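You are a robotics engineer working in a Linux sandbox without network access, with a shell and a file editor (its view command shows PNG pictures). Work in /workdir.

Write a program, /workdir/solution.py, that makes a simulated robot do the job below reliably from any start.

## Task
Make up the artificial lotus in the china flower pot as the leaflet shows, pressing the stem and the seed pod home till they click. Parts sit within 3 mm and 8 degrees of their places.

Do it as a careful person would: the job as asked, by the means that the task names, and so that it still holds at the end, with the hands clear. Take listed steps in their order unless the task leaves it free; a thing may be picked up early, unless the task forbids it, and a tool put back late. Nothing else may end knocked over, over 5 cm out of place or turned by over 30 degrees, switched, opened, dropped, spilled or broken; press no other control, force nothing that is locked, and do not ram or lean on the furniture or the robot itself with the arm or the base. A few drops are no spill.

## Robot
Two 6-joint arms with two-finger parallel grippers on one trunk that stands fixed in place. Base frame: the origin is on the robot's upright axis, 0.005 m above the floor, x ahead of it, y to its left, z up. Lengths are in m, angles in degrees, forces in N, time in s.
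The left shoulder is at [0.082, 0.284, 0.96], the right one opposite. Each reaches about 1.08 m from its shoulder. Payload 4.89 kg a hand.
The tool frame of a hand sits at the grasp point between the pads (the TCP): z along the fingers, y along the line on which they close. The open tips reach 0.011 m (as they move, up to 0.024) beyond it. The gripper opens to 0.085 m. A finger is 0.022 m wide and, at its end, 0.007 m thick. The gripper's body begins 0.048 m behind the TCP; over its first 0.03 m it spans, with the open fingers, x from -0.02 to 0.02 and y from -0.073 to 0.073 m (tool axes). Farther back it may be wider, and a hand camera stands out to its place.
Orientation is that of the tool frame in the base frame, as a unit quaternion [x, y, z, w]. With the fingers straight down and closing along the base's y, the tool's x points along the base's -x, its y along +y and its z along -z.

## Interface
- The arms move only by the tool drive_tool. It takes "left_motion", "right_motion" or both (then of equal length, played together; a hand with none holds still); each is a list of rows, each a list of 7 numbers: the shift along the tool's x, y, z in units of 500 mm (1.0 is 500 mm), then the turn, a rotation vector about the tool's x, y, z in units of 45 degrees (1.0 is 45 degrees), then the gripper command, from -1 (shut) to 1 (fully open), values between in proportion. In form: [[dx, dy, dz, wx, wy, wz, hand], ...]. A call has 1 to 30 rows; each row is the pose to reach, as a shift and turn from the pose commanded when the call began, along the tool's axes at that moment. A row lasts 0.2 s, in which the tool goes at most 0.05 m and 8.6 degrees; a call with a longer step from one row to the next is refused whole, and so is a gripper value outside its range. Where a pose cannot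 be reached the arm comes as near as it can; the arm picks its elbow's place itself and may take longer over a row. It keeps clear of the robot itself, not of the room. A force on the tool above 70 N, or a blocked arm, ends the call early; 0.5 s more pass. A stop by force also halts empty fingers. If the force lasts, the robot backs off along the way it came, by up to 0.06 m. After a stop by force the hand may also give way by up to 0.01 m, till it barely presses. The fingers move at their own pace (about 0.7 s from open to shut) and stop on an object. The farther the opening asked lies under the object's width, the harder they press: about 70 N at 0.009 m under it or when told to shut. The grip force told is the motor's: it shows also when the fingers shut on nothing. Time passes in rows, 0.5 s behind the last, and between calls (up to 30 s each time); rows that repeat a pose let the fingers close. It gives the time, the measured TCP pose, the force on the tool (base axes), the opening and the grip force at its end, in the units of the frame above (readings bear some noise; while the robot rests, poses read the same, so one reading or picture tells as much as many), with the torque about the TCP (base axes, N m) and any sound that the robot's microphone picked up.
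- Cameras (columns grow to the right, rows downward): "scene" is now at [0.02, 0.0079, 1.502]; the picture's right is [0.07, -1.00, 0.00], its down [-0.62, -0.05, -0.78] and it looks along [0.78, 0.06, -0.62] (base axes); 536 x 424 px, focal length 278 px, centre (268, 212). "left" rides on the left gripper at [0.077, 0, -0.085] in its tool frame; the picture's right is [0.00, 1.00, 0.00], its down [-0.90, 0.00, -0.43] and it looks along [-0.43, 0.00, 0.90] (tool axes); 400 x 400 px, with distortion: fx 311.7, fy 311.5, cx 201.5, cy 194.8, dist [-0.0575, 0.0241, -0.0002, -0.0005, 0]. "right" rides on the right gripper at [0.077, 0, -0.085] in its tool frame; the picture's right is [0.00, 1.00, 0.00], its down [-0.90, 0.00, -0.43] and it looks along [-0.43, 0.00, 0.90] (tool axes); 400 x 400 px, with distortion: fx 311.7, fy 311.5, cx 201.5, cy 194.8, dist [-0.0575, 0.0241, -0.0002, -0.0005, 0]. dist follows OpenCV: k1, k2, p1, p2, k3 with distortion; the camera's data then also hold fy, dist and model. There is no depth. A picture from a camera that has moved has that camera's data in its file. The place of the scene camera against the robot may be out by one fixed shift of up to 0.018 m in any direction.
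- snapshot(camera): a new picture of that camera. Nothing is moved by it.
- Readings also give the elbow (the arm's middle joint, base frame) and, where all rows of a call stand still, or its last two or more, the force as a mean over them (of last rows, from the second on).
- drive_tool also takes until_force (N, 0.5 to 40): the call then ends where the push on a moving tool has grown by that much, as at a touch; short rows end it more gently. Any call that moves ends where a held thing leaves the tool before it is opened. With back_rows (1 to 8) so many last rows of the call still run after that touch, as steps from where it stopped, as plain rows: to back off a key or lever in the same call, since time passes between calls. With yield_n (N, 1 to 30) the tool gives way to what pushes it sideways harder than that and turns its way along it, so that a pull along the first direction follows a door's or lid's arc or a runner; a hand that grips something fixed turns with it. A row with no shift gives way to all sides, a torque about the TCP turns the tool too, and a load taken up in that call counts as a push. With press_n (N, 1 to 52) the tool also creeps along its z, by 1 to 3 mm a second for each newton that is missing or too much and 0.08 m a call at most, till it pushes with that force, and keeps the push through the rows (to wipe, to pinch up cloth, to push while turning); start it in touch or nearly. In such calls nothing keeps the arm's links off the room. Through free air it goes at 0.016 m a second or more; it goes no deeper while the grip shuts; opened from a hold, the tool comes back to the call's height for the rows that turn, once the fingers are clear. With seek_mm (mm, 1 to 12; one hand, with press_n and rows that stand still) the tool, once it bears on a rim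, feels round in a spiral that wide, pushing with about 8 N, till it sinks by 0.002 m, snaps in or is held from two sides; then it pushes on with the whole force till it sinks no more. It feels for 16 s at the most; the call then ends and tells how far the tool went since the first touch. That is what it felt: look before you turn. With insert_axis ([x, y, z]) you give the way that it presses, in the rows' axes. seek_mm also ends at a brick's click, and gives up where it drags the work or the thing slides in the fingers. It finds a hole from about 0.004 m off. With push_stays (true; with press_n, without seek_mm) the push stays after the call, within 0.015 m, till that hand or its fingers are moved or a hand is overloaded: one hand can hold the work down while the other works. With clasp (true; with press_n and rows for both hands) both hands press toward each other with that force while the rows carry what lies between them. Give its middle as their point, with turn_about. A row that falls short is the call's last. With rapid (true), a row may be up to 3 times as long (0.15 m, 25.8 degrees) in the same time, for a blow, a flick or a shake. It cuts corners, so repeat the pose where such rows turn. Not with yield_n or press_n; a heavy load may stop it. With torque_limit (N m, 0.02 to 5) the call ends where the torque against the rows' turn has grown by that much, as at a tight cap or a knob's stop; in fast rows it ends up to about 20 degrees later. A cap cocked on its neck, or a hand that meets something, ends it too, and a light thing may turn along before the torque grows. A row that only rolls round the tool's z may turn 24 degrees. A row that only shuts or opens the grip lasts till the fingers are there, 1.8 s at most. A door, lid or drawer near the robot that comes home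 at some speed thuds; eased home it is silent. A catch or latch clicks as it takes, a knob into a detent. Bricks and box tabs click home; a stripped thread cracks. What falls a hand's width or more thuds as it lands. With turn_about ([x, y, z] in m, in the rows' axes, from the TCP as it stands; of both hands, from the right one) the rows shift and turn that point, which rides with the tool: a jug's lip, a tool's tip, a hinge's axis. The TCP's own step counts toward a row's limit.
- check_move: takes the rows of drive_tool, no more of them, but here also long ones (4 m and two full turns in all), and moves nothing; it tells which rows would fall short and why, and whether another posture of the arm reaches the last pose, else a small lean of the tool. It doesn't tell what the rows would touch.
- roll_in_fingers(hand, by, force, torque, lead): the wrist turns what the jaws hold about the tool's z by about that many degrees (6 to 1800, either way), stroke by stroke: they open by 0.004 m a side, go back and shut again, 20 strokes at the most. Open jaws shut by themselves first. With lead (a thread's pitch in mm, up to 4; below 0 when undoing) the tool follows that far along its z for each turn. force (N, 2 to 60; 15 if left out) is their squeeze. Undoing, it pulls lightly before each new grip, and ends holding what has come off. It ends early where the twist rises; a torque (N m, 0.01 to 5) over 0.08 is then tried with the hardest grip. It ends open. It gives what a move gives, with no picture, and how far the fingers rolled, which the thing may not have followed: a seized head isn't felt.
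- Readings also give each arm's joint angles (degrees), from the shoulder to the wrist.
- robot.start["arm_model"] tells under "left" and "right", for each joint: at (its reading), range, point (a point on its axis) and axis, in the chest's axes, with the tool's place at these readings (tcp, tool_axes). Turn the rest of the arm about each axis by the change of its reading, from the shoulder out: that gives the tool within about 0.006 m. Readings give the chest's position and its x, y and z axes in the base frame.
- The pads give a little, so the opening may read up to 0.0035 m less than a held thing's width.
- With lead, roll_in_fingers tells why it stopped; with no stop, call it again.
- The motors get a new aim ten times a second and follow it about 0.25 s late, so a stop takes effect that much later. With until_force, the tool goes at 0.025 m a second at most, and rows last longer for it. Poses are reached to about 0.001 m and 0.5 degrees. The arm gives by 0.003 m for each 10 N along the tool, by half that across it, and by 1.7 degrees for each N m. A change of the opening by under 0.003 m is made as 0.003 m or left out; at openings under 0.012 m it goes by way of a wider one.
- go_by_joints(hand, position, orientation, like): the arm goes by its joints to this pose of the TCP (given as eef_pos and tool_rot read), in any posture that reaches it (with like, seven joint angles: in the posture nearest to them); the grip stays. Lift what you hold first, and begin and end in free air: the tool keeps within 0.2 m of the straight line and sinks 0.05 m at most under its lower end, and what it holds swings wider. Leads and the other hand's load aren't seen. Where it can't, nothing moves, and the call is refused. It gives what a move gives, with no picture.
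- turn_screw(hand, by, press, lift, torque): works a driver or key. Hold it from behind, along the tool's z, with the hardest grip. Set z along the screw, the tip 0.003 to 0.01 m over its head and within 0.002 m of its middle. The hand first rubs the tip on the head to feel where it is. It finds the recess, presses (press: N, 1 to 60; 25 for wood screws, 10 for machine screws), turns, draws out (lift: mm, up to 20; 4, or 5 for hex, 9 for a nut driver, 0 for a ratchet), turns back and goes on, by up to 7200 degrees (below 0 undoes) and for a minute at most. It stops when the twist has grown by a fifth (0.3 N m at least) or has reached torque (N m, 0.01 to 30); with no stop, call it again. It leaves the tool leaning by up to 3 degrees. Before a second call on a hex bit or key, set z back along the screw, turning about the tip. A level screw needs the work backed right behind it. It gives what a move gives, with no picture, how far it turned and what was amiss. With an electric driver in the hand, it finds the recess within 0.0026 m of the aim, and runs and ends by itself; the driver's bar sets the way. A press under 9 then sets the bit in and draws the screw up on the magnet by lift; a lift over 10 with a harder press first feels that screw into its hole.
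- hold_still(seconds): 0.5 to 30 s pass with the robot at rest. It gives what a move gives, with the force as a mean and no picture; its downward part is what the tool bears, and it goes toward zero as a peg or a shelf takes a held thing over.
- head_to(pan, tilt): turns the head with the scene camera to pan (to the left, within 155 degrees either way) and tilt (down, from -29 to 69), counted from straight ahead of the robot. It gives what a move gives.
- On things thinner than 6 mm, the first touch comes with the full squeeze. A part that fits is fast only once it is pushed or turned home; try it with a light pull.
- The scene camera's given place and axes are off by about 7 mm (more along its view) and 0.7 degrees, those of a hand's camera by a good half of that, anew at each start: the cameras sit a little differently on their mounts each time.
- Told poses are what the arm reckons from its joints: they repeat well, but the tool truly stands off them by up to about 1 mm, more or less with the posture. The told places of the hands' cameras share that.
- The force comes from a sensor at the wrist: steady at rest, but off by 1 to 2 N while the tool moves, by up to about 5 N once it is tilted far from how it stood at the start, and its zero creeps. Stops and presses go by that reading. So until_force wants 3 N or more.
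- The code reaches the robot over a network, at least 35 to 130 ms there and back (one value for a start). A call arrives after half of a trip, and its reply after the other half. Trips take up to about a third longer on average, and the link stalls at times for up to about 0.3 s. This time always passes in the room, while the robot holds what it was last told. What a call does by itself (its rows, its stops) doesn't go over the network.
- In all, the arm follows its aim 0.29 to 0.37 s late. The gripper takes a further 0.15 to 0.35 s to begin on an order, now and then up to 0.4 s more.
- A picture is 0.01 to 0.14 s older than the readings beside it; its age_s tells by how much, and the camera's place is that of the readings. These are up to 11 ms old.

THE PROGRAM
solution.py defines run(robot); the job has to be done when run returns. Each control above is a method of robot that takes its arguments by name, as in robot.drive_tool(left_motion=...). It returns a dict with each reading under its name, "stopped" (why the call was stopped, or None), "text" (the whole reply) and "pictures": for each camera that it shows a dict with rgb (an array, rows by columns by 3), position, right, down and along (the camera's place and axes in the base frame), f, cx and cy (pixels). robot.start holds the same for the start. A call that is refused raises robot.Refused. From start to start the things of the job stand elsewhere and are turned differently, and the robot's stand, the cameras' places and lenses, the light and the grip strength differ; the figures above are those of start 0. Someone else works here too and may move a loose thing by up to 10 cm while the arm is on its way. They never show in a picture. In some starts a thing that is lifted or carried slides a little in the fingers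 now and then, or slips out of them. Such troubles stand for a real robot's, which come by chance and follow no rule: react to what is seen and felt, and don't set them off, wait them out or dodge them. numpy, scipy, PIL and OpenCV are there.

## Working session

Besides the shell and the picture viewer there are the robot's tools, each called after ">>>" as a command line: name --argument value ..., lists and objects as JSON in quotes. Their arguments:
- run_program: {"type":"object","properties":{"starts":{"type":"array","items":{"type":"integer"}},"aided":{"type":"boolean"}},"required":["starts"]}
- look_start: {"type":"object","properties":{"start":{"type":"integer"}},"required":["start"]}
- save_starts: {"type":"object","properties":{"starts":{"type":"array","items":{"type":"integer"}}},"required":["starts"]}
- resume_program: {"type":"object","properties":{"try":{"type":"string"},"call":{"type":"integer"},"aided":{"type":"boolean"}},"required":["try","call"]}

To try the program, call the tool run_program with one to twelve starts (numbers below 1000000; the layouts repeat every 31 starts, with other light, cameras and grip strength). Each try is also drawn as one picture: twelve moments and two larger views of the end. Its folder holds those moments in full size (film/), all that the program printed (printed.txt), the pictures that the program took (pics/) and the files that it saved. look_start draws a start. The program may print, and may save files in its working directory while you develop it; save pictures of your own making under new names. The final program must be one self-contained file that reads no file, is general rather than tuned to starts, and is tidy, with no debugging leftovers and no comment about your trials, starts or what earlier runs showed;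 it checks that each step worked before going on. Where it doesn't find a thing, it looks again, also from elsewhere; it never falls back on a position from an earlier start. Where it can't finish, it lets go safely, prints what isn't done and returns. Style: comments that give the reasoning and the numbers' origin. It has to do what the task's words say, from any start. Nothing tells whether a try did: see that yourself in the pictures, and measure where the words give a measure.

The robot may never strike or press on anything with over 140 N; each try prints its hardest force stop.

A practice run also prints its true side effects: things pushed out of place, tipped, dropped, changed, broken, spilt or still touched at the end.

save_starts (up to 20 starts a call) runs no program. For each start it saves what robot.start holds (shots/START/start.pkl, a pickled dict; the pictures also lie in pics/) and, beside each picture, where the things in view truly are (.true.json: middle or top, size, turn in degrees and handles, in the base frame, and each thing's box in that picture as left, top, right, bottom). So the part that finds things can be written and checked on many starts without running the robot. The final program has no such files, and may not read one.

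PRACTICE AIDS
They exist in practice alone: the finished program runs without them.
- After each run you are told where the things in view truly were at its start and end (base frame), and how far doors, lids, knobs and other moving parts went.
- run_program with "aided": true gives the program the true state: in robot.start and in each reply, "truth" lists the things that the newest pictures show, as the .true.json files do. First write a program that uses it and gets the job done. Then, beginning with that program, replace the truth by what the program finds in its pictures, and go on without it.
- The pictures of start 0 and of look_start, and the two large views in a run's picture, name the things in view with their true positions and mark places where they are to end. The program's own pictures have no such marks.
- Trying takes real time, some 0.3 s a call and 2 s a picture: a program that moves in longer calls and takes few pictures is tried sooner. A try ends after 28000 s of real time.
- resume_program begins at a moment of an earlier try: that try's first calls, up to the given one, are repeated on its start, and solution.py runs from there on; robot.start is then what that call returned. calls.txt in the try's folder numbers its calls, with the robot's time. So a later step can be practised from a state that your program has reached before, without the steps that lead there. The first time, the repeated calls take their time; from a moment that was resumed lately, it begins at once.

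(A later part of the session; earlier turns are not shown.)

>>> run_program --starts '[84,85,86,87,88,89,90,91,92,93,94,95]'

```text
start 84: the program ran to its end; ended at 615 s after 363 calls; force stops 0; side effects: none; picture: runs/051_start84/film.png
truly, at the start (base frame, m): china flower pot middle [0.75, -0.014, 0.774], turned -97.0 degrees; leaf collar middle [0.728, 0.261, 0.747], turned -89.0 degrees; lotus calyx middle [0.867, 0.079, 0.743], turned -97.0 degrees; large petal ring middle [0.782, -0.28, 0.748], turned -97.0 degrees; middle petal ring middle [0.677, -0.158, 0.753], turned -97.0 degrees; small petal ring middle [0.845, -0.136, 0.754], turned -97.0 degrees; lotus stem middle [0.866, 0.194, 0.825], turned -97.0 degrees; lotus seed pod middle [0.706, 0.123, 0.751], turned -97.0 degrees; dark grey work board middle [0.77, -0.016, 0.747], turned -97.0 degrees
truly, at the end (base frame, m): china flower pot middle [0.75, -0.014, 0.774], turned -97.0 degrees; leaf collar middle [0.75, -0.014, 0.857], turned -97.0 degrees; large petal ring middle [0.749, -0.014, 0.92], turned -117.0 degrees; middle petal ring middle [0.749, -0.017, 0.937], turned -98.0 degrees; small petal ring middle [0.75, -0.014, 0.95], turned -83.0 degrees; lotus stem middle [0.75, -0.014, 0.871], turned -97.0 degrees; lotus seed pod middle [0.75, -0.014, 0.959], turned -98.0 degrees
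The lotus is made up.

start 85: the program ran to its end; ended at 574 s after 341 calls; force stops 0; side effects: none; picture: runs/051_start85/film.png
truly, at the start (base frame, m): china flower pot middle [0.735, -0.069, 0.79], turned -102.0 degrees; leaf collar middle [0.739, 0.206, 0.762], turned -94.0 degrees; lotus calyx middle [0.861, 0.013, 0.759], turned -102.0 degrees; large petal ring middle [0.733, -0.414, 0.764], turned -84.0 degrees; middle petal ring middle [0.649, -0.206, 0.769], turned -102.0 degrees; small petal ring middle [0.819, -0.2, 0.77], turned -102.0 degrees; lotus stem middle [0.87, 0.127, 0.841], turned -102.0 degrees; lotus seed pod middle [0.704, 0.071, 0.767], turned -102.0 degrees; dark grey work board middle [0.755, -0.073, 0.763], turned -102.0 degrees
truly, at the end (base frame, m): china flower pot middle [0.735, -0.069, 0.79], turned -102.0 degrees; leaf collar middle [0.735, -0.069, 0.872], turned -102.0 degrees; large petal ring middle [0.736, -0.069, 0.936], turned -77.0 degrees; middle petal ring middle [0.734, -0.072, 0.953], turned -103.0 degrees; small petal ring middle [0.735, -0.069, 0.966], turned -88.0 degrees; lotus stem middle [0.735, -0.069, 0.886], turned -104.0 degrees; lotus seed pod middle [0.735, -0.069, 0.975], turned -104.0 degrees
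The lotus is made up.

start 86: the program ran to its end; ended at 560 s after 331 calls; force stops 0; side effects: none; picture: runs/051_start86/film.png
truly, at the start (base frame, m): china flower pot middle [0.767, -0.014, 0.783], turned -99.0 degrees; leaf collar middle [0.756, 0.262, 0.755], turned -91.0 degrees; lotus calyx middle [0.888, 0.075, 0.751], turned -99.0 degrees; large petal ring middle [0.696, -0.325, 0.756], turned -97.0 degrees; middle petal ring middle [0.688, -0.155, 0.761], turned -99.0 degrees; small petal ring middle [0.858, -0.14, 0.762], turned -99.0 degrees; lotus stem middle [0.891, 0.189, 0.834], turned -99.0 degrees; lotus seed pod middle [0.729, 0.124, 0.759], turned -99.0 degrees
truly, at the end (base frame, m): china flower pot middle [0.767, -0.014, 0.783], turned -99.0 degrees; leaf collar middle [0.767, -0.014, 0.865], turned -99.0 degrees; large petal ring middle [0.768, -0.014, 0.928], turned -74.0 degrees; middle petal ring middle [0.767, -0.016, 0.945], turned -100.0 degrees; small petal ring middle [0.768, -0.013, 0.958], turned -84.0 degrees; lotus stem middle [0.767, -0.014, 0.879], turned -99.0 degrees; lotus seed pod middle [0.767, -0.014, 0.968], turned -100.0 degrees
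The lotus is made up.

start 87: the program ran to its end; ended at 533 s after 327 calls; force stops 0; side effects: none; picture: runs/051_start87/film.png
truly, at the start (base frame, m): china flower pot middle [0.752, -0.041, 0.784], turned -104.0 degrees; leaf collar middle [0.766, 0.234, 0.756], turned -96.0 degrees; lotus calyx middle [0.88, 0.036, 0.752], turned -104.0 degrees; large petal ring middle [0.751, -0.309, 0.757], turned -104.0 degrees; middle petal ring middle [0.661, -0.176, 0.762], turned -104.0 degrees; small petal ring middle [0.832, -0.175, 0.763], turned -104.0 degrees; lotus stem middle [0.894, 0.15, 0.835], turned -104.0 degrees; lotus seed pod middle [0.726, 0.1, 0.76], turned -104.0 degrees
truly, at the end (base frame, m): china flower pot middle [0.752, -0.041, 0.784], turned -104.0 degrees; leaf collar middle [0.752, -0.041, 0.866], turned -103.0 degrees; large petal ring middle [0.752, -0.041, 0.929], turned -79.0 degrees; middle petal ring middle [0.752, -0.044, 0.946], turned -105.0 degrees; small petal ring middle [0.752, -0.041, 0.959], turned -89.0 degrees; lotus stem middle [0.752, -0.041, 0.88], turned -104.0 degrees; lotus seed pod middle [0.752, -0.041, 0.969], turned -104.0 degrees
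The lotus is made up.

start 88: the program ran to its end; ended at 655 s after 402 calls; force stops 0; side effects: none; picture: runs/051_start88/film.png
truly, at the start (base frame, m): china flower pot middle [0.8, 0.175, 0.772], turned -77.0 degrees; leaf collar middle [0.684, 0.425, 0.744], turned -69.0 degrees; lotus calyx middle [0.877, 0.303, 0.741], turned -77.0 degrees; large petal ring middle [0.997, -0.104, 0.746], turned 105.0 degrees; middle petal ring middle [0.781, 0.014, 0.751], turned -77.0 degrees; small petal ring middle [0.932, 0.094, 0.752], turned -77.0 degrees; lotus stem middle [0.836, 0.41, 0.823], turned -77.0 degrees; lotus seed pod middle [0.711, 0.288, 0.749], turned -77.0 degrees
truly, at the end (base frame, m): china flower pot middle [0.799, 0.175, 0.772], turned -77.0 degrees; leaf collar middle [0.798, 0.175, 0.854], turned -76.0 degrees; large petal ring middle [0.799, 0.174, 0.918], turned 128.0 degrees; middle petal ring middle [0.8, 0.172, 0.934], turned -77.0 degrees; small petal ring middle [0.799, 0.175, 0.947], turned -62.0 degrees; lotus stem middle [0.799, 0.175, 0.868], turned -76.0 degrees; lotus seed pod middle [0.799, 0.175, 0.957], turned -76.0 degrees
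The lotus is made up.

start 89: the program ran to its end; ended at 584 s after 357 calls; force stops 0; side effects: none; picture: runs/051_start89/film.png
truly, at the start (base frame, m): china flower pot middle [0.855, 0.205, 0.782], turned -79.0 degrees; leaf collar middle [0.75, 0.46, 0.754], turned -71.0 degrees; lotus calyx middle [0.938, 0.329, 0.75], turned -79.0 degrees; large petal ring middle [0.967, -0.039, 0.755], turned -79.0 degrees; middle petal ring middle [0.829, 0.045, 0.76], turned -79.0 degrees; small petal ring middle [0.983, 0.117, 0.761], turned -79.0 degrees; lotus stem middle [0.902, 0.438, 0.833], turned -79.0 degrees; lotus seed pod middle [0.772, 0.321, 0.758], turned -79.0 degrees
truly, at the end (base frame, m): china flower pot middle [0.855, 0.205, 0.782], turned -79.0 degrees; leaf collar middle [0.855, 0.205, 0.864], turned -79.0 degrees; large petal ring middle [0.855, 0.204, 0.927], turned -99.0 degrees; middle petal ring middle [0.856, 0.202, 0.944], turned -81.0 degrees; small petal ring middle [0.855, 0.205, 0.957], turned -65.0 degrees; lotus stem middle [0.855, 0.205, 0.878], turned -80.0 degrees; lotus seed pod middle [0.855, 0.205, 0.967], turned -79.0 degrees
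Looking again: stopped in row 7 (left hand): the held thing left the tool; the commanded pose is now the measured one.
The lotus is made up.

start 90: the program ran to its end; ended at 570 s after 338 calls; force stops 0; side effects: none; picture: runs/051_start90/film.png
truly, at the start (base frame, m): china flower pot middle [0.688, 0.351, 0.787], turned -58.0 degrees; leaf collar middle [0.499, 0.551, 0.759], turned -50.0 degrees; lotus calyx middle [0.722, 0.497, 0.755], turned -58.0 degrees; large petal ring middle [0.881, 0.164, 0.761], turned -58.0 degrees; middle petal ring middle [0.722, 0.192, 0.766], turned -58.0 degrees; small petal ring middle [0.84, 0.315, 0.767], turned -58.0 degrees; lotus stem middle [0.649, 0.585, 0.838], turned -58.0 degrees; lotus seed pod middle [0.569, 0.43, 0.763], turned -58.0 degrees
truly, at the end (base frame, m): china flower pot middle [0.688, 0.351, 0.787], turned -58.0 degrees; leaf collar middle [0.688, 0.351, 0.869], turned -58.0 degrees; large petal ring middle [0.689, 0.351, 0.933], turned -78.0 degrees; middle petal ring middle [0.69, 0.349, 0.949], turned -58.0 degrees; small petal ring middle [0.688, 0.351, 0.962], turned -44.0 degrees; lotus stem middle [0.688, 0.351, 0.883], turned -59.0 degrees; lotus seed pod middle [0.688, 0.351, 0.972], turned -58.0 degrees; dark grey work board middle [0.705, 0.361, 0.76], turned -58.0 degrees
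The lotus is made up.

start 91: the program ran to its end; ended at 600 s after 368 calls; force stops 0; side effects: none; picture: runs/051_start91/film.png
truly, at the start (base frame, m): china flower pot middle [0.756, -0.039, 0.781], turned -101.0 degrees; leaf collar middle [0.754, 0.236, 0.753], turned -93.0 degrees; lotus calyx middle [0.879, 0.045, 0.749], turned -101.0 degrees; large petal ring middle [0.763, -0.378, 0.754], turned 170.0 degrees; middle petal ring middle [0.672, -0.178, 0.759], turned -101.0 degrees; small petal ring middle [0.842, -0.169, 0.76], turned -101.0 degrees; lotus stem middle [0.887, 0.159, 0.832], turned -101.0 degrees; lotus seed pod middle [0.722, 0.1, 0.757], turned -101.0 degrees; dark grey work board middle [0.775, -0.043, 0.754], turned -101.0 degrees
truly, at the end (base frame, m): china flower pot middle [0.756, -0.039, 0.781], turned -101.0 degrees; leaf collar middle [0.756, -0.039, 0.863], turned -101.0 degrees; large petal ring middle [0.756, -0.039, 0.926], turned -165.0 degrees; middle petal ring middle [0.756, -0.042, 0.943], turned -101.0 degrees; small petal ring middle [0.755, -0.04, 0.956], turned -86.0 degrees; lotus seed pod middle [0.756, -0.039, 0.966], turned -100.0 degrees
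The lotus is made up.

start 92: the program ran to its end; ended at 539 s after 322 calls; force stops 0; side effects: none; picture: runs/051_start92/film.png
truly, at the start (base frame, m): china flower pot middle [0.802, -0.037, 0.782], turned -94.0 degrees; leaf collar middle [0.766, 0.236, 0.754], turned -86.0 degrees; lotus calyx middle [0.914, 0.062, 0.75], turned -94.0 degrees; large petal ring middle [0.894, -0.368, 0.756], turned 82.0 degrees; middle petal ring middle [0.736, -0.185, 0.76], turned -94.0 degrees; small petal ring middle [0.904, -0.154, 0.762], turned -94.0 degrees; lotus stem middle [0.907, 0.176, 0.833], turned -94.0 degrees; lotus seed pod middle [0.751, 0.097, 0.758], turned -94.0 degrees
truly, at the end (base frame, m): china flower pot middle [0.802, -0.037, 0.782], turned -94.0 degrees; leaf collar middle [0.801, -0.037, 0.864], turned -94.0 degrees; large petal ring middle [0.802, -0.037, 0.927], turned 66.0 degrees; middle petal ring middle [0.801, -0.039, 0.944], turned -95.0 degrees; small petal ring middle [0.802, -0.037, 0.957], turned -79.0 degrees; lotus stem middle [0.802, -0.037, 0.878], turned -94.0 degrees; lotus seed pod middle [0.802, -0.037, 0.967], turned -94.0 degrees
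The lotus is made up.

start 93: the program ran to its end; ended at 701 s after 407 calls; force stops 0; side effects: none; picture: runs/051_start93/film.png
truly, at the start (base frame, m): china flower pot middle [0.729, 0.148, 0.777], turned -81.0 degrees; leaf collar middle [0.634, 0.407, 0.749], turned -73.0 degrees; lotus calyx middle [0.817, 0.269, 0.745], turned -81.0 degrees; large petal ring middle [0.832, -0.099, 0.75], turned -81.0 degrees; middle petal ring middle [0.698, -0.011, 0.755], turned -81.0 degrees; small petal ring middle [0.854, 0.056, 0.756], turned -81.0 degrees; lotus stem middle [0.785, 0.379, 0.828], turned -81.0 degrees; lotus seed pod middle [0.65, 0.268, 0.753], turned -81.0 degrees
truly, at the end (base frame, m): china flower pot middle [0.737, 0.153, 0.777], turned -82.0 degrees; leaf collar middle [0.737, 0.154, 0.859], turned -83.0 degrees; large petal ring middle [0.737, 0.153, 0.922], turned -103.0 degrees; middle petal ring middle [0.738, 0.15, 0.939], turned -83.0 degrees; small petal ring middle [0.737, 0.153, 0.952], turned -68.0 degrees; lotus stem middle [0.737, 0.153, 0.873], turned -83.0 degrees; lotus seed pod middle [0.737, 0.153, 0.962], turned 158.0 degrees
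Looking again: the jaws missed the seed pod.
Looking again: the seed pod is not where it was seen.
Looking again: the pot has been moved.
The lotus is made up.

start 94: the program ran to its end; ended at 560 s after 333 calls; force stops 0; side effects: none; picture: runs/051_start94/film.png
truly, at the start (base frame, m): china flower pot middle [0.824, 0.105, 0.776], turned -89.0 degrees; leaf collar middle [0.763, 0.373, 0.748], turned -81.0 degrees; lotus calyx middle [0.927, 0.213, 0.744], turned -89.0 degrees; large petal ring middle [0.946, -0.231, 0.75], turned -25.0 degrees; middle petal ring middle [0.772, -0.049, 0.755], turned -89.0 degrees; small petal ring middle [0.936, -0.003, 0.756], turned -89.0 degrees; lotus stem middle [0.909, 0.326, 0.827], turned -89.0 degrees; lotus seed pod middle [0.761, 0.233, 0.752], turned -89.0 degrees
truly, at the end (base frame, m): china flower pot middle [0.824, 0.104, 0.776], turned -89.0 degrees; leaf collar middle [0.823, 0.105, 0.858], turned -88.0 degrees; large petal ring middle [0.824, 0.104, 0.921], turned -19.0 degrees; middle petal ring middle [0.824, 0.101, 0.938], turned -90.0 degrees; small petal ring middle [0.823, 0.105, 0.951], turned -74.0 degrees; lotus stem middle [0.824, 0.104, 0.872], turned -89.0 degrees
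The lotus is made up.

start 95: the program ran to its end; ended at 525 s after 319 calls; force stops 0; side effects: none; picture: runs/051_start95/film.png
truly, at the start (base frame, m): china flower pot middle [0.762, -0.185, 0.773], turned -103.0 degrees; leaf collar middle [0.767, 0.09, 0.745], turned -95.0 degrees; lotus calyx middle [0.888, -0.104, 0.741], turned -103.0 degrees; large petal ring middle [0.742, -0.534, 0.747], turned -10.0 degrees; middle petal ring middle [0.675, -0.322, 0.752], turned -103.0 degrees; small petal ring middle [0.846, -0.316, 0.753], turned -103.0 degrees; lotus stem middle [0.898, 0.01, 0.824], turned -103.0 degrees; lotus seed pod middle [0.732, -0.045, 0.749], turned -103.0 degrees; dark grey work board middle [0.782, -0.189, 0.746], turned -103.0 degrees
truly, at the end (base frame, m): china flower pot middle [0.762, -0.185, 0.773], turned -103.0 degrees; leaf collar middle [0.762, -0.185, 0.855], turned -103.0 degrees; large petal ring middle [0.762, -0.185, 0.918], turned 13.0 degrees; middle petal ring middle [0.762, -0.188, 0.935], turned -103.0 degrees; small petal ring middle [0.763, -0.185, 0.948], turned -88.0 degrees; lotus stem middle [0.762, -0.185, 0.869], turned -103.0 degrees; lotus seed pod middle [0.762, -0.185, 0.958], turned -103.0 degrees
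The lotus is made up.
```

```bash
cd /workdir; python3 - <<'E'
import cv2,numpy as np,os
def last(n,a,b):
    d=f'runs/051_start{n}/pics/'; f=sorted(x for x in os.listdir(d) if x.endswith('.png') and 'scene' not in x)[a:b]
    return [cv2.putText(cv2.resize(cv2.imread(d+x),(220,220)),f'{n} {x[:5]}',(3,14),0,.5,(0,255,255),1) for x in f]
ims=last(94,-7,None)+last(93,-35,None)
cv2.imwrite('v/a.png',np.vstack([np.hstack(ims[i:i+7]) for i in range(0,42,7)]))
E
```

```text
(no output)
```

View /workdir/v/a.png

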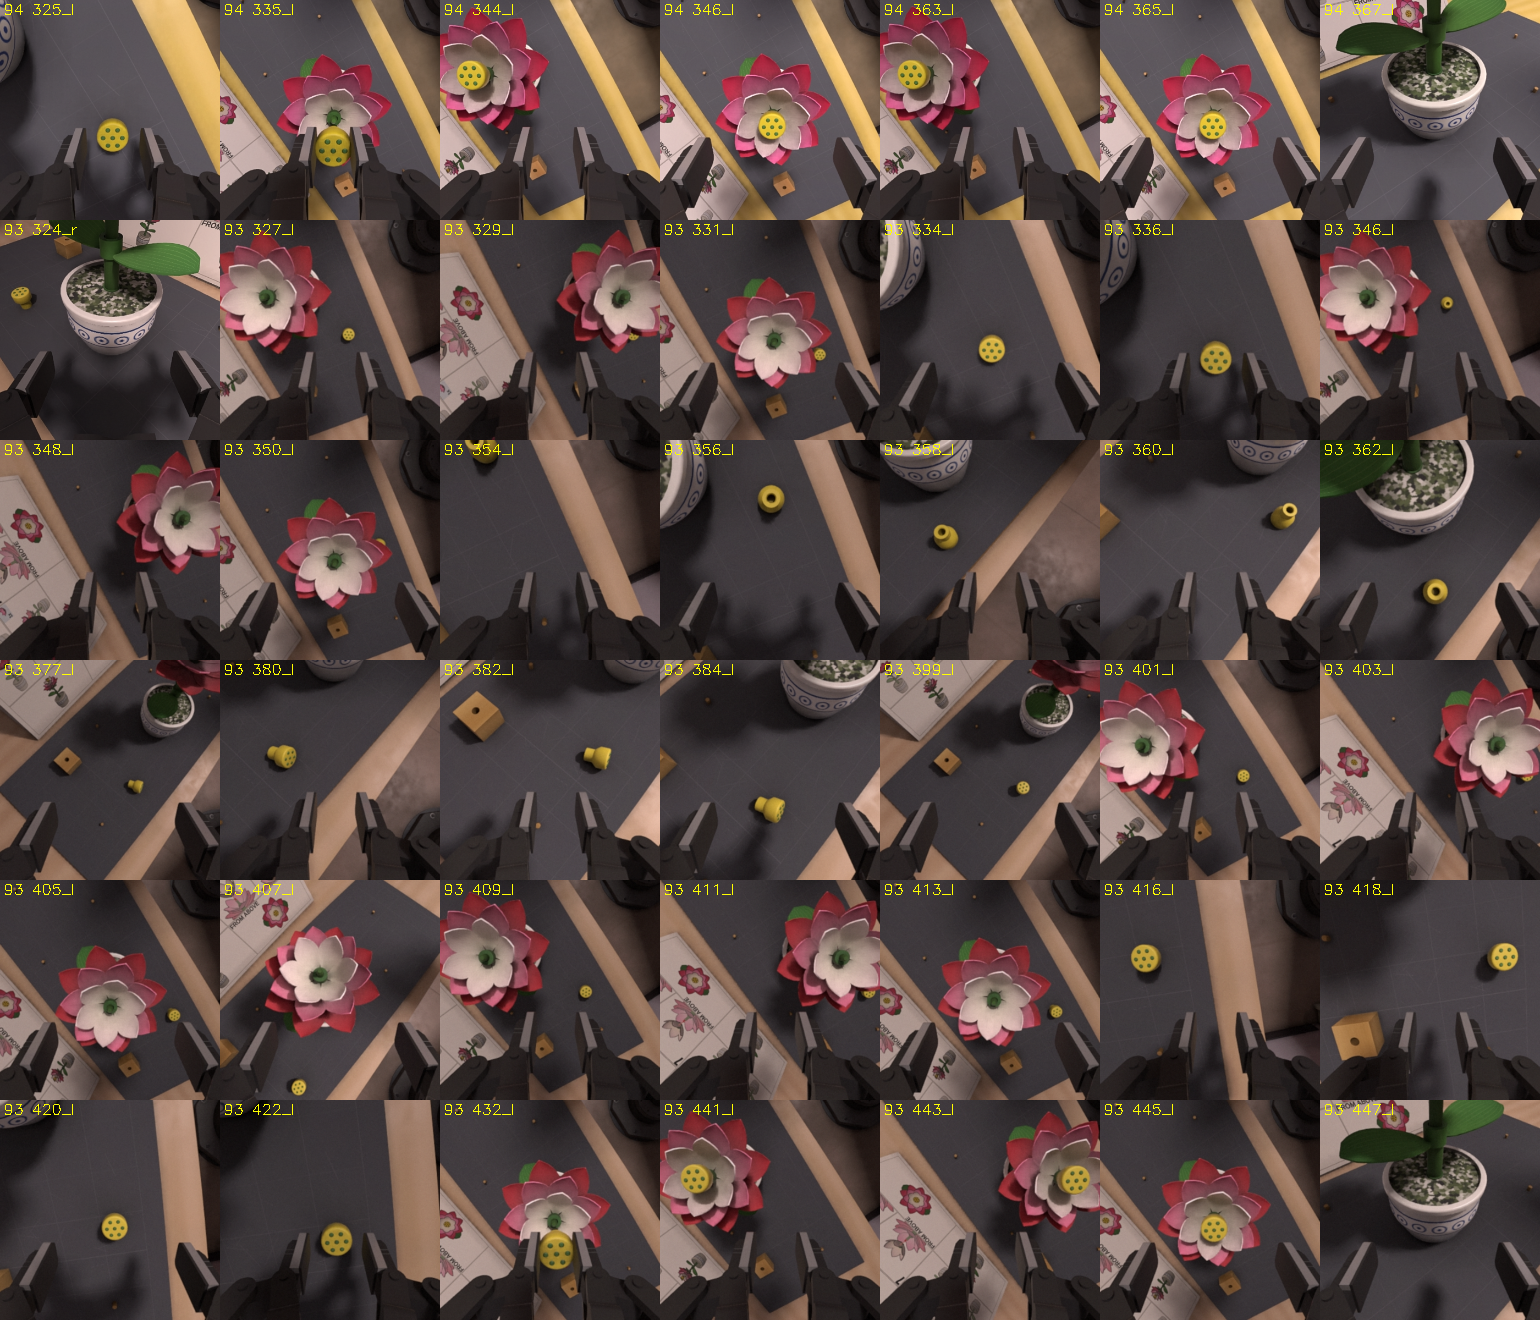

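>>> run_program --starts '[406,407,408,409,410,411,412,413,414,415,416,417]'

```text
start 406: the program ran to its end; ended at 525 s after 325 calls; force stops 0; side effects: none; picture: runs/052_start406/film.png
truly, at the start (base frame, m): china flower pot middle [0.799, -0.076, 0.779], turned -97.0 degrees; leaf collar middle [0.776, 0.198, 0.752], turned -89.0 degrees; lotus calyx middle [0.916, 0.017, 0.748], turned -97.0 degrees; large petal ring middle [0.796, -0.434, 0.753], turned -171.0 degrees; middle petal ring middle [0.727, -0.222, 0.758], turned -97.0 degrees; small petal ring middle [0.896, -0.199, 0.759], turned -97.0 degrees; lotus stem middle [0.914, 0.132, 0.83], turned -97.0 degrees; lotus seed pod middle [0.755, 0.06, 0.756], turned -97.0 degrees
truly, at the end (base frame, m): china flower pot middle [0.799, -0.076, 0.779], turned -97.0 degrees; leaf collar middle [0.799, -0.076, 0.862], turned -95.0 degrees; large petal ring middle [0.799, -0.077, 0.925], turned -162.0 degrees; middle petal ring middle [0.799, -0.08, 0.942], turned -98.0 degrees; small petal ring middle [0.799, -0.076, 0.955], turned -82.0 degrees; lotus stem middle [0.799, -0.076, 0.876], turned -97.0 degrees; lotus seed pod middle [0.799, -0.076, 0.964], turned -95.0 degrees
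The lotus is made up.

start 407: the program ran to its end; ended at 579 s after 357 calls; force stops 0; side effects: none; picture: runs/052_start407/film.png
truly, at the start (base frame, m): china flower pot middle [0.831, 0.152, 0.775], turned -86.0 degrees; leaf collar middle [0.759, 0.418, 0.747], turned -78.0 degrees; lotus calyx middle [0.929, 0.265, 0.743], turned -86.0 degrees; large petal ring middle [0.924, -0.19, 0.748], turned 166.0 degrees; middle petal ring middle [0.786, -0.004, 0.753], turned -86.0 degrees; small petal ring middle [0.948, 0.049, 0.754], turned -86.0 degrees; lotus stem middle [0.907, 0.377, 0.826], turned -86.0 degrees; lotus seed pod middle [0.763, 0.278, 0.751], turned -86.0 degrees
truly, at the end (base frame, m): china flower pot middle [0.831, 0.152, 0.775], turned -86.0 degrees; leaf collar middle [0.832, 0.152, 0.857], turned -86.0 degrees; large petal ring middle [0.832, 0.152, 0.92], turned 164.0 degrees; middle petal ring middle [0.832, 0.149, 0.937], turned -87.0 degrees; small petal ring middle [0.831, 0.152, 0.95], turned -72.0 degrees; lotus stem middle [0.831, 0.152, 0.871], turned -86.0 degrees; lotus seed pod middle [0.831, 0.152, 0.96], turned -87.0 degrees
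Looking again: stopped in row 5 (right hand): the held thing left the tool; the commanded pose is now the measured one.
The lotus is made up.

start 408: the program ran to its end; ended at 541 s after 337 calls; force stops 0; side effects: none; picture: runs/052_start408/film.png
truly, at the start (base frame, m): china flower pot middle [0.758, 0.113, 0.777], turned -83.0 degrees; leaf collar middle [0.672, 0.375, 0.75], turned -75.0 degrees; lotus calyx middle [0.85, 0.231, 0.746], turned -83.0 degrees; large petal ring middle [0.854, -0.138, 0.751], turned -83.0 degrees; middle petal ring middle [0.722, -0.045, 0.756], turned -83.0 degrees; small petal ring middle [0.88, 0.017, 0.757], turned -83.0 degrees; lotus stem middle [0.822, 0.342, 0.828], turned -83.0 degrees; lotus seed pod middle [0.683, 0.235, 0.754], turned -83.0 degrees
truly, at the end (base frame, m): china flower pot middle [0.758, 0.113, 0.777], turned -83.0 degrees; leaf collar middle [0.758, 0.112, 0.86], turned -83.0 degrees; large petal ring middle [0.758, 0.112, 0.923], turned -103.0 degrees; middle petal ring middle [0.758, 0.11, 0.94], turned -84.0 degrees; small petal ring middle [0.758, 0.112, 0.953], turned -69.0 degrees; lotus stem middle [0.758, 0.113, 0.873], turned -83.0 degrees; lotus seed pod middle [0.758, 0.113, 0.962], turned -83.0 degrees
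The lotus is made up.

start 409: the program ran to its end; ended at 604 s after 365 calls; force stops 0; side effects: none; picture: runs/052_start409/film.png
truly, at the start (base frame, m): china flower pot middle [0.728, 0.174, 0.787], turned -81.0 degrees; leaf collar middle [0.632, 0.432, 0.759], turned -73.0 degrees; lotus calyx middle [0.815, 0.296, 0.756], turned -81.0 degrees; large petal ring middle [0.893, -0.149, 0.761], turned -148.0 degrees; middle petal ring middle [0.697, 0.015, 0.766], turned -81.0 degrees; small petal ring middle [0.854, 0.083, 0.767], turned -81.0 degrees; lotus stem middle [0.783, 0.405, 0.838], turned -81.0 degrees; lotus seed pod middle [0.648, 0.293, 0.764], turned -81.0 degrees
truly, at the end (base frame, m): china flower pot middle [0.728, 0.174, 0.787], turned -81.0 degrees; leaf collar middle [0.728, 0.174, 0.869], turned -81.0 degrees; large petal ring middle [0.728, 0.174, 0.933], turned -146.0 degrees; middle petal ring middle [0.728, 0.172, 0.949], turned -83.0 degrees; small petal ring middle [0.728, 0.175, 0.962], turned -66.0 degrees; lotus stem middle [0.728, 0.174, 0.883], turned -81.0 degrees; lotus seed pod middle [0.728, 0.174, 0.972], turned -81.0 degrees; dark grey work board middle [0.748, 0.177, 0.76], turned -81.0 degrees
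Looking again: stopped in row 5 (right hand): the held thing left the tool; the commanded pose is now the measured one.
The lotus is made up.

start 410: the program ran to its end; ended at 555 s after 341 calls; force stops 0; side effects: none; picture: runs/052_start410/film.png
truly, at the start (base frame, m): china flower pot middle [0.819, 0.133, 0.782], turned -82.0 degrees; leaf collar middle [0.726, 0.392, 0.754], turned -74.0 degrees; lotus calyx middle [0.908, 0.253, 0.751], turned -82.0 degrees; large petal ring middle [0.954, -0.171, 0.756], turned 104.0 degrees; middle petal ring middle [0.787, -0.026, 0.761], turned -82.0 degrees; small petal ring middle [0.944, 0.04, 0.762], turned -82.0 degrees; lotus stem middle [0.876, 0.364, 0.833], turned -82.0 degrees; lotus seed pod middle [0.741, 0.253, 0.759], turned -82.0 degrees
truly, at the end (base frame, m): china flower pot middle [0.819, 0.133, 0.782], turned -82.0 degrees; leaf collar middle [0.819, 0.133, 0.865], turned -82.0 degrees; large petal ring middle [0.82, 0.133, 0.928], turned 124.0 degrees; middle petal ring middle [0.819, 0.13, 0.945], turned -83.0 degrees; small petal ring middle [0.819, 0.133, 0.958], turned -67.0 degrees; lotus stem middle [0.819, 0.133, 0.878], turned -82.0 degrees; lotus seed pod middle [0.819, 0.133, 0.967], turned -82.0 degrees
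The lotus is made up.

start 411: the program ran to its end; ended at 623 s after 376 calls; force stops 0; side effects: none; picture: runs/052_start411/film.png
truly, at the start (base frame, m): china flower pot middle [0.67, 0.399, 0.778], turned -51.0 degrees; leaf collar middle [0.457, 0.575, 0.75], turned -43.0 degrees; lotus calyx middle [0.684, 0.548, 0.746], turned -51.0 degrees; large petal ring middle [0.965, 0.215, 0.752], turned 139.0 degrees; middle petal ring middle [0.723, 0.246, 0.756], turned -51.0 degrees; small petal ring middle [0.824, 0.383, 0.758], turned -51.0 degrees; lotus stem middle [0.601, 0.627, 0.829], turned -51.0 degrees; lotus seed pod middle [0.541, 0.463, 0.754], turned -51.0 degrees
truly, at the end (base frame, m): china flower pot middle [0.67, 0.399, 0.778], turned -51.0 degrees; leaf collar middle [0.669, 0.399, 0.86], turned -51.0 degrees; large petal ring middle [0.669, 0.399, 0.923], turned 154.0 degrees; middle petal ring middle [0.671, 0.397, 0.94], turned -52.0 degrees; small petal ring middle [0.669, 0.399, 0.953], turned -36.0 degrees; lotus stem middle [0.67, 0.399, 0.874], turned -51.0 degrees; lotus seed pod middle [0.67, 0.399, 0.963], turned -51.0 degrees; dark grey work board middle [0.685, 0.412, 0.751], turned -51.0 degrees
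The lotus is made up.

start 412: the program ran to its end; ended at 513 s after 312 calls; force stops 0; side effects: none; picture: runs/052_start412/film.png
truly, at the start (base frame, m): china flower pot middle [0.805, 0.01, 0.773], turned -93.0 degrees; leaf collar middle [0.763, 0.282, 0.745], turned -85.0 degrees; lotus calyx middle [0.915, 0.111, 0.741], turned -93.0 degrees; large petal ring middle [0.835, -0.334, 0.746], turned 68.0 degrees; middle petal ring middle [0.742, -0.14, 0.751], turned -93.0 degrees; small petal ring middle [0.909, -0.106, 0.752], turned -93.0 degrees; lotus stem middle [0.906, 0.225, 0.824], turned -93.0 degrees; lotus seed pod middle [0.751, 0.142, 0.749], turned -93.0 degrees; dark grey work board middle [0.825, 0.009, 0.746], turned -93.0 degrees
truly, at the end (base frame, m): china flower pot middle [0.805, 0.01, 0.773], turned -93.0 degrees; leaf collar middle [0.804, 0.01, 0.855], turned -93.0 degrees; large petal ring middle [0.805, 0.01, 0.918], turned 67.0 degrees; middle petal ring middle [0.804, 0.007, 0.935], turned -94.0 degrees; small petal ring middle [0.805, 0.01, 0.948], turned -78.0 degrees; lotus stem middle [0.805, 0.01, 0.869], turned -93.0 degrees; lotus seed pod middle [0.805, 0.01, 0.958], turned -93.0 degrees
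The lotus is made up.

start 413: the program ran to its end; ended at 535 s after 324 calls; force stops 0; side effects: none; picture: runs/052_start413/film.png
truly, at the start (base frame, m): china flower pot middle [0.735, 0.183, 0.778], turned -87.0 degrees; leaf collar middle [0.664, 0.449, 0.75], turned -79.0 degrees; lotus calyx middle [0.833, 0.295, 0.747], turned -87.0 degrees; large petal ring middle [0.779, -0.164, 0.752], turned -57.0 degrees; middle petal ring middle [0.689, 0.027, 0.757], turned -87.0 degrees; small petal ring middle [0.851, 0.079, 0.758], turned -87.0 degrees; lotus stem middle [0.812, 0.408, 0.829], turned -87.0 degrees; lotus seed pod middle [0.667, 0.309, 0.755], turned -87.0 degrees; dark grey work board middle [0.755, 0.184, 0.751], turned -87.0 degrees
truly, at the end (base frame, m): china flower pot middle [0.735, 0.183, 0.778], turned -87.0 degrees; leaf collar middle [0.734, 0.183, 0.86], turned -87.0 degrees; large petal ring middle [0.734, 0.183, 0.924], turned -61.0 degrees; middle petal ring middle [0.734, 0.18, 0.94], turned -86.0 degrees; small petal ring middle [0.735, 0.183, 0.953], turned -71.0 degrees; lotus stem middle [0.735, 0.183, 0.874], turned -87.0 degrees; lotus seed pod middle [0.735, 0.183, 0.963], turned -87.0 degrees; dark grey work board middle [0.755, 0.184, 0.751], turned -87.0 degrees
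The lotus is made up.

start 414: the program ran to its end; ended at 547 s after 332 calls; force stops 0; side effects: none; picture: runs/052_start414/film.png
truly, at the start (base frame, m): china flower pot middle [0.801, 0.047, 0.791], turned -90.0 degrees; leaf collar middle [0.747, 0.317, 0.763], turned -82.0 degrees; lotus calyx middle [0.906, 0.153, 0.759], turned -90.0 degrees; large petal ring middle [0.864, -0.213, 0.764], turned -90.0 degrees; middle petal ring middle [0.745, -0.105, 0.769], turned -90.0 degrees; small petal ring middle [0.91, -0.064, 0.77], turned -90.0 degrees; lotus stem middle [0.892, 0.266, 0.842], turned -90.0 degrees; lotus seed pod middle [0.742, 0.177, 0.767], turned -90.0 degrees
truly, at the end (base frame, m): china flower pot middle [0.801, 0.047, 0.791], turned -90.0 degrees; leaf collar middle [0.801, 0.047, 0.873], turned -91.0 degrees; large petal ring middle [0.801, 0.047, 0.936], turned -111.0 degrees; middle petal ring middle [0.801, 0.044, 0.953], turned -92.0 degrees; small petal ring middle [0.8, 0.047, 0.966], turned -76.0 degrees; lotus stem middle [0.801, 0.047, 0.887], turned -91.0 degrees; lotus seed pod middle [0.801, 0.047, 0.976], turned -91.0 degrees
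The lotus is made up.

start 415: the program ran to its end; ended at 548 s after 326 calls; force stops 0; side effects: none; picture: runs/052_start415/film.png
truly, at the start (base frame, m): china flower pot middle [0.796, -0.023, 0.774], turned -90.0 degrees; leaf collar middle [0.743, 0.247, 0.746], turned -82.0 degrees; lotus calyx middle [0.901, 0.082, 0.743], turned -90.0 degrees; large petal ring middle [0.859, -0.284, 0.748], turned -90.0 degrees; middle petal ring middle [0.74, -0.175, 0.753], turned -90.0 degrees; small petal ring middle [0.905, -0.134, 0.754], turned -90.0 degrees; lotus stem middle [0.887, 0.196, 0.825], turned -90.0 degrees; lotus seed pod middle [0.737, 0.107, 0.751], turned -90.0 degrees
truly, at the end (base frame, m): china flower pot middle [0.796, -0.023, 0.774], turned -90.0 degrees; leaf collar middle [0.796, -0.023, 0.857], turned -89.0 degrees; large petal ring middle [0.796, -0.023, 0.92], turned -110.0 degrees; middle petal ring middle [0.796, -0.026, 0.937], turned -92.0 degrees; small petal ring middle [0.795, -0.024, 0.95], turned -75.0 degrees; lotus stem middle [0.796, -0.023, 0.87], turned -91.0 degrees; lotus seed pod middle [0.796, -0.023, 0.959], turned -91.0 degrees
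The lotus is made up.

start 416: the program ran to its end; ended at 557 s after 338 calls; force stops 0; side effects: none; picture: runs/052_start416/film.png
truly, at the start (base frame, m): china flower pot middle [0.751, 0.092, 0.772], turned -77.0 degrees; leaf collar middle [0.635, 0.342, 0.745], turned -69.0 degrees; lotus calyx middle [0.828, 0.22, 0.741], turned -77.0 degrees; large petal ring middle [0.881, -0.236, 0.746], turned 61.0 degrees; middle petal ring middle [0.733, -0.069, 0.751], turned -77.0 degrees; small petal ring middle [0.883, 0.01, 0.752], turned -77.0 degrees; lotus stem middle [0.787, 0.327, 0.823], turned -77.0 degrees; lotus seed pod middle [0.662, 0.204, 0.749], turned -77.0 degrees
truly, at the end (base frame, m): china flower pot middle [0.751, 0.092, 0.772], turned -77.0 degrees; leaf collar middle [0.751, 0.092, 0.855], turned -76.0 degrees; large petal ring middle [0.751, 0.092, 0.918], turned 83.0 degrees; middle petal ring middle [0.751, 0.089, 0.935], turned -78.0 degrees; small petal ring middle [0.751, 0.092, 0.948], turned -62.0 degrees; lotus stem middle [0.751, 0.092, 0.868], turned -76.0 degrees; lotus seed pod middle [0.751, 0.092, 0.957], turned -77.0 degrees
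The lotus is made up.

start 417: the program ran to its end; ended at 570 s after 362 calls; force stops 0; side effects: none; picture: runs/052_start417/film.png
truly, at the start (base frame, m): china flower pot middle [0.583, -0.441, 0.791], turned -127.0 degrees; leaf collar middle [0.703, -0.194, 0.763], turned -119.0 degrees; lotus calyx middle [0.731, -0.421, 0.759], turned -127.0 degrees; large petal ring middle [0.477, -0.687, 0.765], turned -127.0 degrees; middle petal ring middle [0.446, -0.529, 0.769], turned -127.0 degrees; small petal ring middle [0.603, -0.596, 0.771], turned -127.0 degrees; lotus stem middle [0.788, -0.321, 0.842], turned -127.0 degrees; lotus seed pod middle [0.614, -0.302, 0.767], turned -127.0 degrees; dark grey work board middle [0.599, -0.454, 0.764], turned -127.0 degrees; lotus leaflet middle [0.796, -0.68, 0.877], turned -128.0 degrees
truly, at the end (base frame, m): china flower pot middle [0.583, -0.441, 0.791], turned -127.0 degrees; leaf collar middle [0.583, -0.441, 0.873], turned -127.0 degrees; large petal ring middle [0.583, -0.441, 0.936], turned -148.0 degrees; middle petal ring middle [0.581, -0.443, 0.953], turned -128.0 degrees; small petal ring middle [0.583, -0.441, 0.966], turned -113.0 degrees; lotus stem middle [0.583, -0.441, 0.887], turned -127.0 degrees; lotus seed pod middle [0.583, -0.441, 0.976], turned -127.0 degrees; dark grey work board middle [0.599, -0.453, 0.764], turned -127.0 degrees; lotus leaflet middle [0.796, -0.68, 0.877], turned -128.0 degrees
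Looking again: stopped in row 3 (right hand): the held thing left the tool; the commanded pose is now the measured one.
The lotus is made up.
```

```bash
cd /workdir && cmp solution.py bak/final_051.py && echo same && wc -l solution.py && python3 -m py_compile solution.py && echo compiles && grep -nE "open\(|imwrite|np\.save|pickle|truth|\.load\(|DEBUG|dbg" solution.py; sed -n 1,60p solution.py
```

```text
same
1705 solution.py
compiles
"""Make up the artificial lotus in the china flower pot as the leaflet shows.

The leaflet's order is stem, leaf collar, calyx, large, middle and small petal ring, seed pod.

The head camera finds the work board. Each hand camera is then calibrated on the gravel in the pot, because the bores
leave only 0.5 mm of play and the cameras' told places are several millimetres out. From there on every part goes
through the same loop: find it, grip it, measure how it lies in the fingers, thread it onto the stem by feel, let go,
and look whether it sits right. The stem and the pod are pressed until their click is heard. Whatever goes amiss on the
way sends the loop back to looking.

Lengths are in metres and angles in degrees, in the base frame, unless a comment says otherwise.
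A "pose" is a hand's [x, y, z, heading, tilt]; a "place" is a thing's [x, y, z, turn, lean about x, lean about y].
"""
from collections import Counter, namedtuple

import cv2
import numpy as np
from scipy.optimize import least_squares
from scipy.spatial.transform import Rotation

# ----------------------------------------------------------------------------------------------------------------------
# The arms and the room they move in
# ----------------------------------------------------------------------------------------------------------------------

UP = np.array([0.0, 0.0, 1.0])
HANDS = ("left", "right")
SIDE = {"left": -1.0, "right": 1.0}  # the left arm mirrors the right one

# The right arm's first joint and the lengths of the links, as the robot's arm model gives them.
SHOULDER = np.array([0.06, -0.42, 0.96])
UPPER_ARM, FOREARM, WRIST_SIDE, WRIST_OUT, HAND_LENGTH = 0.425, 0.392, 0.134, 0.1, 0.242

# From the gripper's description, in tool axes. CORNER is the edge of the nearly shut finger tips on the side away from
# the camera. It is the lowest point of a tilted hand, which is why poses give this point and not the TCP.
CAMERA = np.array([0.077, 0.0, -0.085])
CORNER = np.array([-0.011, 0.0, 0.024])
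FULL_OPEN = 0.085


def flat(angle):
    """The level unit vector with this bearing."""
    a = np.radians(angle)
    return np.stack([np.cos(a), np.sin(a), np.zeros_like(a)], -1)


def bearing(vector):
    return np.degrees(np.arctan2(vector[..., 1], vector[..., 0]))


def wrap(angle, period=360.0):
    return (angle + period / 2) % period - period / 2


def dot(a, b):
    return np.sum(a * b, -1)


def tool_axes(heading, tilt):
    """Tool axes, as columns, of a hand whose fingers swing by `tilt` from straight down toward `heading`.
```

>>> run_program --starts '[418,419,420,421,422,423,424]'

```text
start 418: the program ran to its end; ended at 562 s after 343 calls; force stops 0; side effects: none; picture: runs/053_start418/film.png
truly, at the start (base frame, m): china flower pot middle [0.845, 0.069, 0.785], turned -81.0 degrees; leaf collar middle [0.749, 0.327, 0.757], turned -73.0 degrees; lotus calyx middle [0.932, 0.191, 0.753], turned -81.0 degrees; large petal ring middle [1.021, -0.246, 0.758], turned -88.0 degrees; middle petal ring middle [0.814, -0.09, 0.763], turned -81.0 degrees; small petal ring middle [0.97, -0.023, 0.764], turned -81.0 degrees; lotus stem middle [0.9, 0.3, 0.836], turned -81.0 degrees; lotus seed pod middle [0.765, 0.188, 0.761], turned -81.0 degrees
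truly, at the end (base frame, m): china flower pot middle [0.845, 0.069, 0.785], turned -81.0 degrees; leaf collar middle [0.844, 0.069, 0.867], turned -81.0 degrees; large petal ring middle [0.844, 0.069, 0.93], turned -101.0 degrees; middle petal ring middle [0.845, 0.066, 0.947], turned -82.0 degrees; small petal ring middle [0.845, 0.069, 0.96], turned -66.0 degrees; lotus stem middle [0.845, 0.069, 0.881], turned -81.0 degrees; lotus seed pod middle [0.845, 0.069, 0.97], turned -81.0 degrees
The lotus is made up.

start 419: the program ran to its end; ended at 577 s after 345 calls; force stops 0; side effects: none; picture: runs/053_start419/film.png
truly, at the start (base frame, m): china flower pot middle [0.842, 0.064, 0.786], turned -87.0 degrees; leaf collar middle [0.774, 0.331, 0.759], turned -79.0 degrees; lotus calyx middle [0.941, 0.175, 0.755], turned -87.0 degrees; large petal ring middle [0.919, -0.193, 0.76], turned -87.0 degrees; middle petal ring middle [0.794, -0.091, 0.765], turned -87.0 degrees; small petal ring middle [0.956, -0.041, 0.766], turned -87.0 degrees; lotus stem middle [0.921, 0.288, 0.837], turned -87.0 degrees; lotus seed pod middle [0.776, 0.191, 0.763], turned -87.0 degrees
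truly, at the end (base frame, m): china flower pot middle [0.853, 0.121, 0.786], turned -87.0 degrees; leaf collar middle [0.852, 0.121, 0.869], turned -87.0 degrees; large petal ring middle [0.853, 0.12, 0.932], turned -107.0 degrees; middle petal ring middle [0.853, 0.118, 0.949], turned -87.0 degrees; small petal ring middle [0.853, 0.121, 0.962], turned -72.0 degrees; lotus stem middle [0.853, 0.121, 0.882], turned -87.0 degrees; lotus seed pod middle [0.853, 0.121, 0.971], turned -87.0 degrees
The lotus is made up.

start 420: the program ran to its end; ended at 554 s after 339 calls; force stops 0; side effects: none; picture: runs/053_start420/film.png
truly, at the start (base frame, m): china flower pot middle [0.826, 0.079, 0.79], turned -83.0 degrees; leaf collar middle [0.739, 0.34, 0.762], turned -75.0 degrees; lotus calyx middle [0.917, 0.197, 0.758], turned -83.0 degrees; large petal ring middle [0.922, -0.172, 0.764], turned -83.0 degrees; middle petal ring middle [0.79, -0.079, 0.769], turned -83.0 degrees; small petal ring middle [0.948, -0.017, 0.77], turned -83.0 degrees; lotus stem middle [0.889, 0.308, 0.841], turned -83.0 degrees; lotus seed pod middle [0.751, 0.201, 0.766], turned -83.0 degrees
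truly, at the end (base frame, m): china flower pot middle [0.826, 0.079, 0.79], turned -83.0 degrees; leaf collar middle [0.826, 0.079, 0.872], turned -82.0 degrees; large petal ring middle [0.826, 0.079, 0.936], turned -103.0 degrees; middle petal ring middle [0.826, 0.076, 0.952], turned -84.0 degrees; small petal ring middle [0.826, 0.078, 0.965], turned -69.0 degrees; lotus stem middle [0.826, 0.079, 0.886], turned -83.0 degrees; lotus seed pod middle [0.826, 0.079, 0.975], turned -83.0 degrees
The lotus is made up.

start 421: the program ran to its end; ended at 586 s after 366 calls; force stops 0; side effects: none; picture: runs/053_start421/film.png
truly, at the start (base frame, m): china flower pot middle [0.739, -0.138, 0.791], turned -99.0 degrees; leaf collar middle [0.728, 0.137, 0.764], turned -91.0 degrees; lotus calyx middle [0.86, -0.05, 0.76], turned -99.0 degrees; large petal ring middle [0.746, -0.499, 0.765], turned 38.0 degrees; middle petal ring middle [0.661, -0.28, 0.77], turned -99.0 degrees; small petal ring middle [0.83, -0.264, 0.771], turned -99.0 degrees; lotus stem middle [0.864, 0.064, 0.842], turned -99.0 degrees; lotus seed pod middle [0.701, 0.0, 0.768], turned -99.0 degrees; dark grey work board middle [0.759, -0.141, 0.764], turned -99.0 degrees
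truly, at the end (base frame, m): china flower pot middle [0.739, -0.138, 0.791], turned -99.0 degrees; leaf collar middle [0.74, -0.138, 0.874], turned -99.0 degrees; large petal ring middle [0.74, -0.138, 0.937], turned 61.0 degrees; middle petal ring middle [0.739, -0.141, 0.954], turned -101.0 degrees; small petal ring middle [0.739, -0.139, 0.967], turned -84.0 degrees; lotus stem middle [0.739, -0.138, 0.888], turned -99.0 degrees; lotus seed pod middle [0.739, -0.138, 0.976], turned -100.0 degrees
The lotus is made up.

start 422: the program ran to its end; ended at 534 s after 342 calls; force stops 0; side effects: none; picture: runs/053_start422/film.png
truly, at the start (base frame, m): china flower pot middle [0.685, 0.366, 0.779], turned -58.0 degrees; leaf collar middle [0.495, 0.565, 0.751], turned -50.0 degrees; lotus calyx middle [0.717, 0.511, 0.747], turned -58.0 degrees; large petal ring middle [0.878, 0.18, 0.752], turned -58.0 degrees; middle petal ring middle [0.719, 0.207, 0.757], turned -58.0 degrees; small petal ring middle [0.836, 0.331, 0.758], turned -58.0 degrees; lotus stem middle [0.644, 0.6, 0.83], turned -58.0 degrees; lotus seed pod middle [0.565, 0.444, 0.755], turned -58.0 degrees
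truly, at the end (base frame, m): china flower pot middle [0.685, 0.365, 0.779], turned -58.0 degrees; leaf collar middle [0.685, 0.366, 0.861], turned -57.0 degrees; large petal ring middle [0.684, 0.365, 0.924], turned -78.0 degrees; middle petal ring middle [0.687, 0.363, 0.941], turned -59.0 degrees; small petal ring middle [0.685, 0.366, 0.954], turned -42.0 degrees; lotus stem middle [0.685, 0.365, 0.875], turned -57.0 degrees; lotus seed pod middle [0.685, 0.365, 0.964], turned -58.0 degrees; dark grey work board middle [0.702, 0.376, 0.752], turned -58.0 degrees
The lotus is made up.

start 423: the program ran to its end; ended at 578 s after 343 calls; force stops 0; side effects: none; picture: runs/053_start423/film.png
truly, at the start (base frame, m): china flower pot middle [0.794, 0.104, 0.777], turned -90.0 degrees; leaf collar middle [0.738, 0.374, 0.75], turned -82.0 degrees; lotus calyx middle [0.899, 0.211, 0.746], turned -90.0 degrees; large petal ring middle [0.871, -0.237, 0.751], turned -19.0 degrees; middle petal ring middle [0.74, -0.049, 0.756], turned -90.0 degrees; small petal ring middle [0.905, -0.006, 0.757], turned -90.0 degrees; lotus stem middle [0.883, 0.324, 0.828], turned -90.0 degrees; lotus seed pod middle [0.734, 0.234, 0.754], turned -90.0 degrees; dark grey work board middle [0.814, 0.104, 0.75], turned -90.0 degrees
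truly, at the end (base frame, m): china flower pot middle [0.794, 0.104, 0.777], turned -90.0 degrees; leaf collar middle [0.795, 0.104, 0.86], turned -90.0 degrees; large petal ring middle [0.794, 0.104, 0.923], turned -19.0 degrees; middle petal ring middle [0.795, 0.101, 0.94], turned -90.0 degrees; small petal ring middle [0.795, 0.104, 0.953], turned -75.0 degrees; lotus stem middle [0.794, 0.104, 0.874], turned -90.0 degrees; lotus seed pod middle [0.794, 0.104, 0.962], turned -90.0 degrees
The lotus is made up.

start 424: the program ran to its end; ended at 554 s after 327 calls; force stops 0; side effects: none; picture: runs/053_start424/film.png
truly, at the start (base frame, m): china flower pot middle [0.8, 0.186, 0.785], turned -75.0 degrees; leaf collar middle [0.676, 0.432, 0.757], turned -67.0 degrees; lotus calyx middle [0.873, 0.316, 0.754], turned -75.0 degrees; large petal ring middle [0.93, -0.049, 0.759], turned -75.0 degrees; middle petal ring middle [0.786, 0.024, 0.764], turned -75.0 degrees; small petal ring middle [0.934, 0.108, 0.765], turned -75.0 degrees; lotus stem middle [0.829, 0.421, 0.836], turned -75.0 degrees; lotus seed pod middle [0.708, 0.296, 0.762], turned -75.0 degrees
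truly, at the end (base frame, m): china flower pot middle [0.8, 0.185, 0.785], turned -75.0 degrees; leaf collar middle [0.799, 0.186, 0.867], turned -75.0 degrees; large petal ring middle [0.8, 0.186, 0.931], turned -95.0 degrees; middle petal ring middle [0.8, 0.183, 0.947], turned -76.0 degrees; small petal ring middle [0.799, 0.185, 0.96], turned -60.0 degrees; lotus stem middle [0.8, 0.185, 0.881], turned -75.0 degrees; lotus seed pod middle [0.8, 0.185, 0.97], turned -74.0 degrees
The lotus is made up.
```

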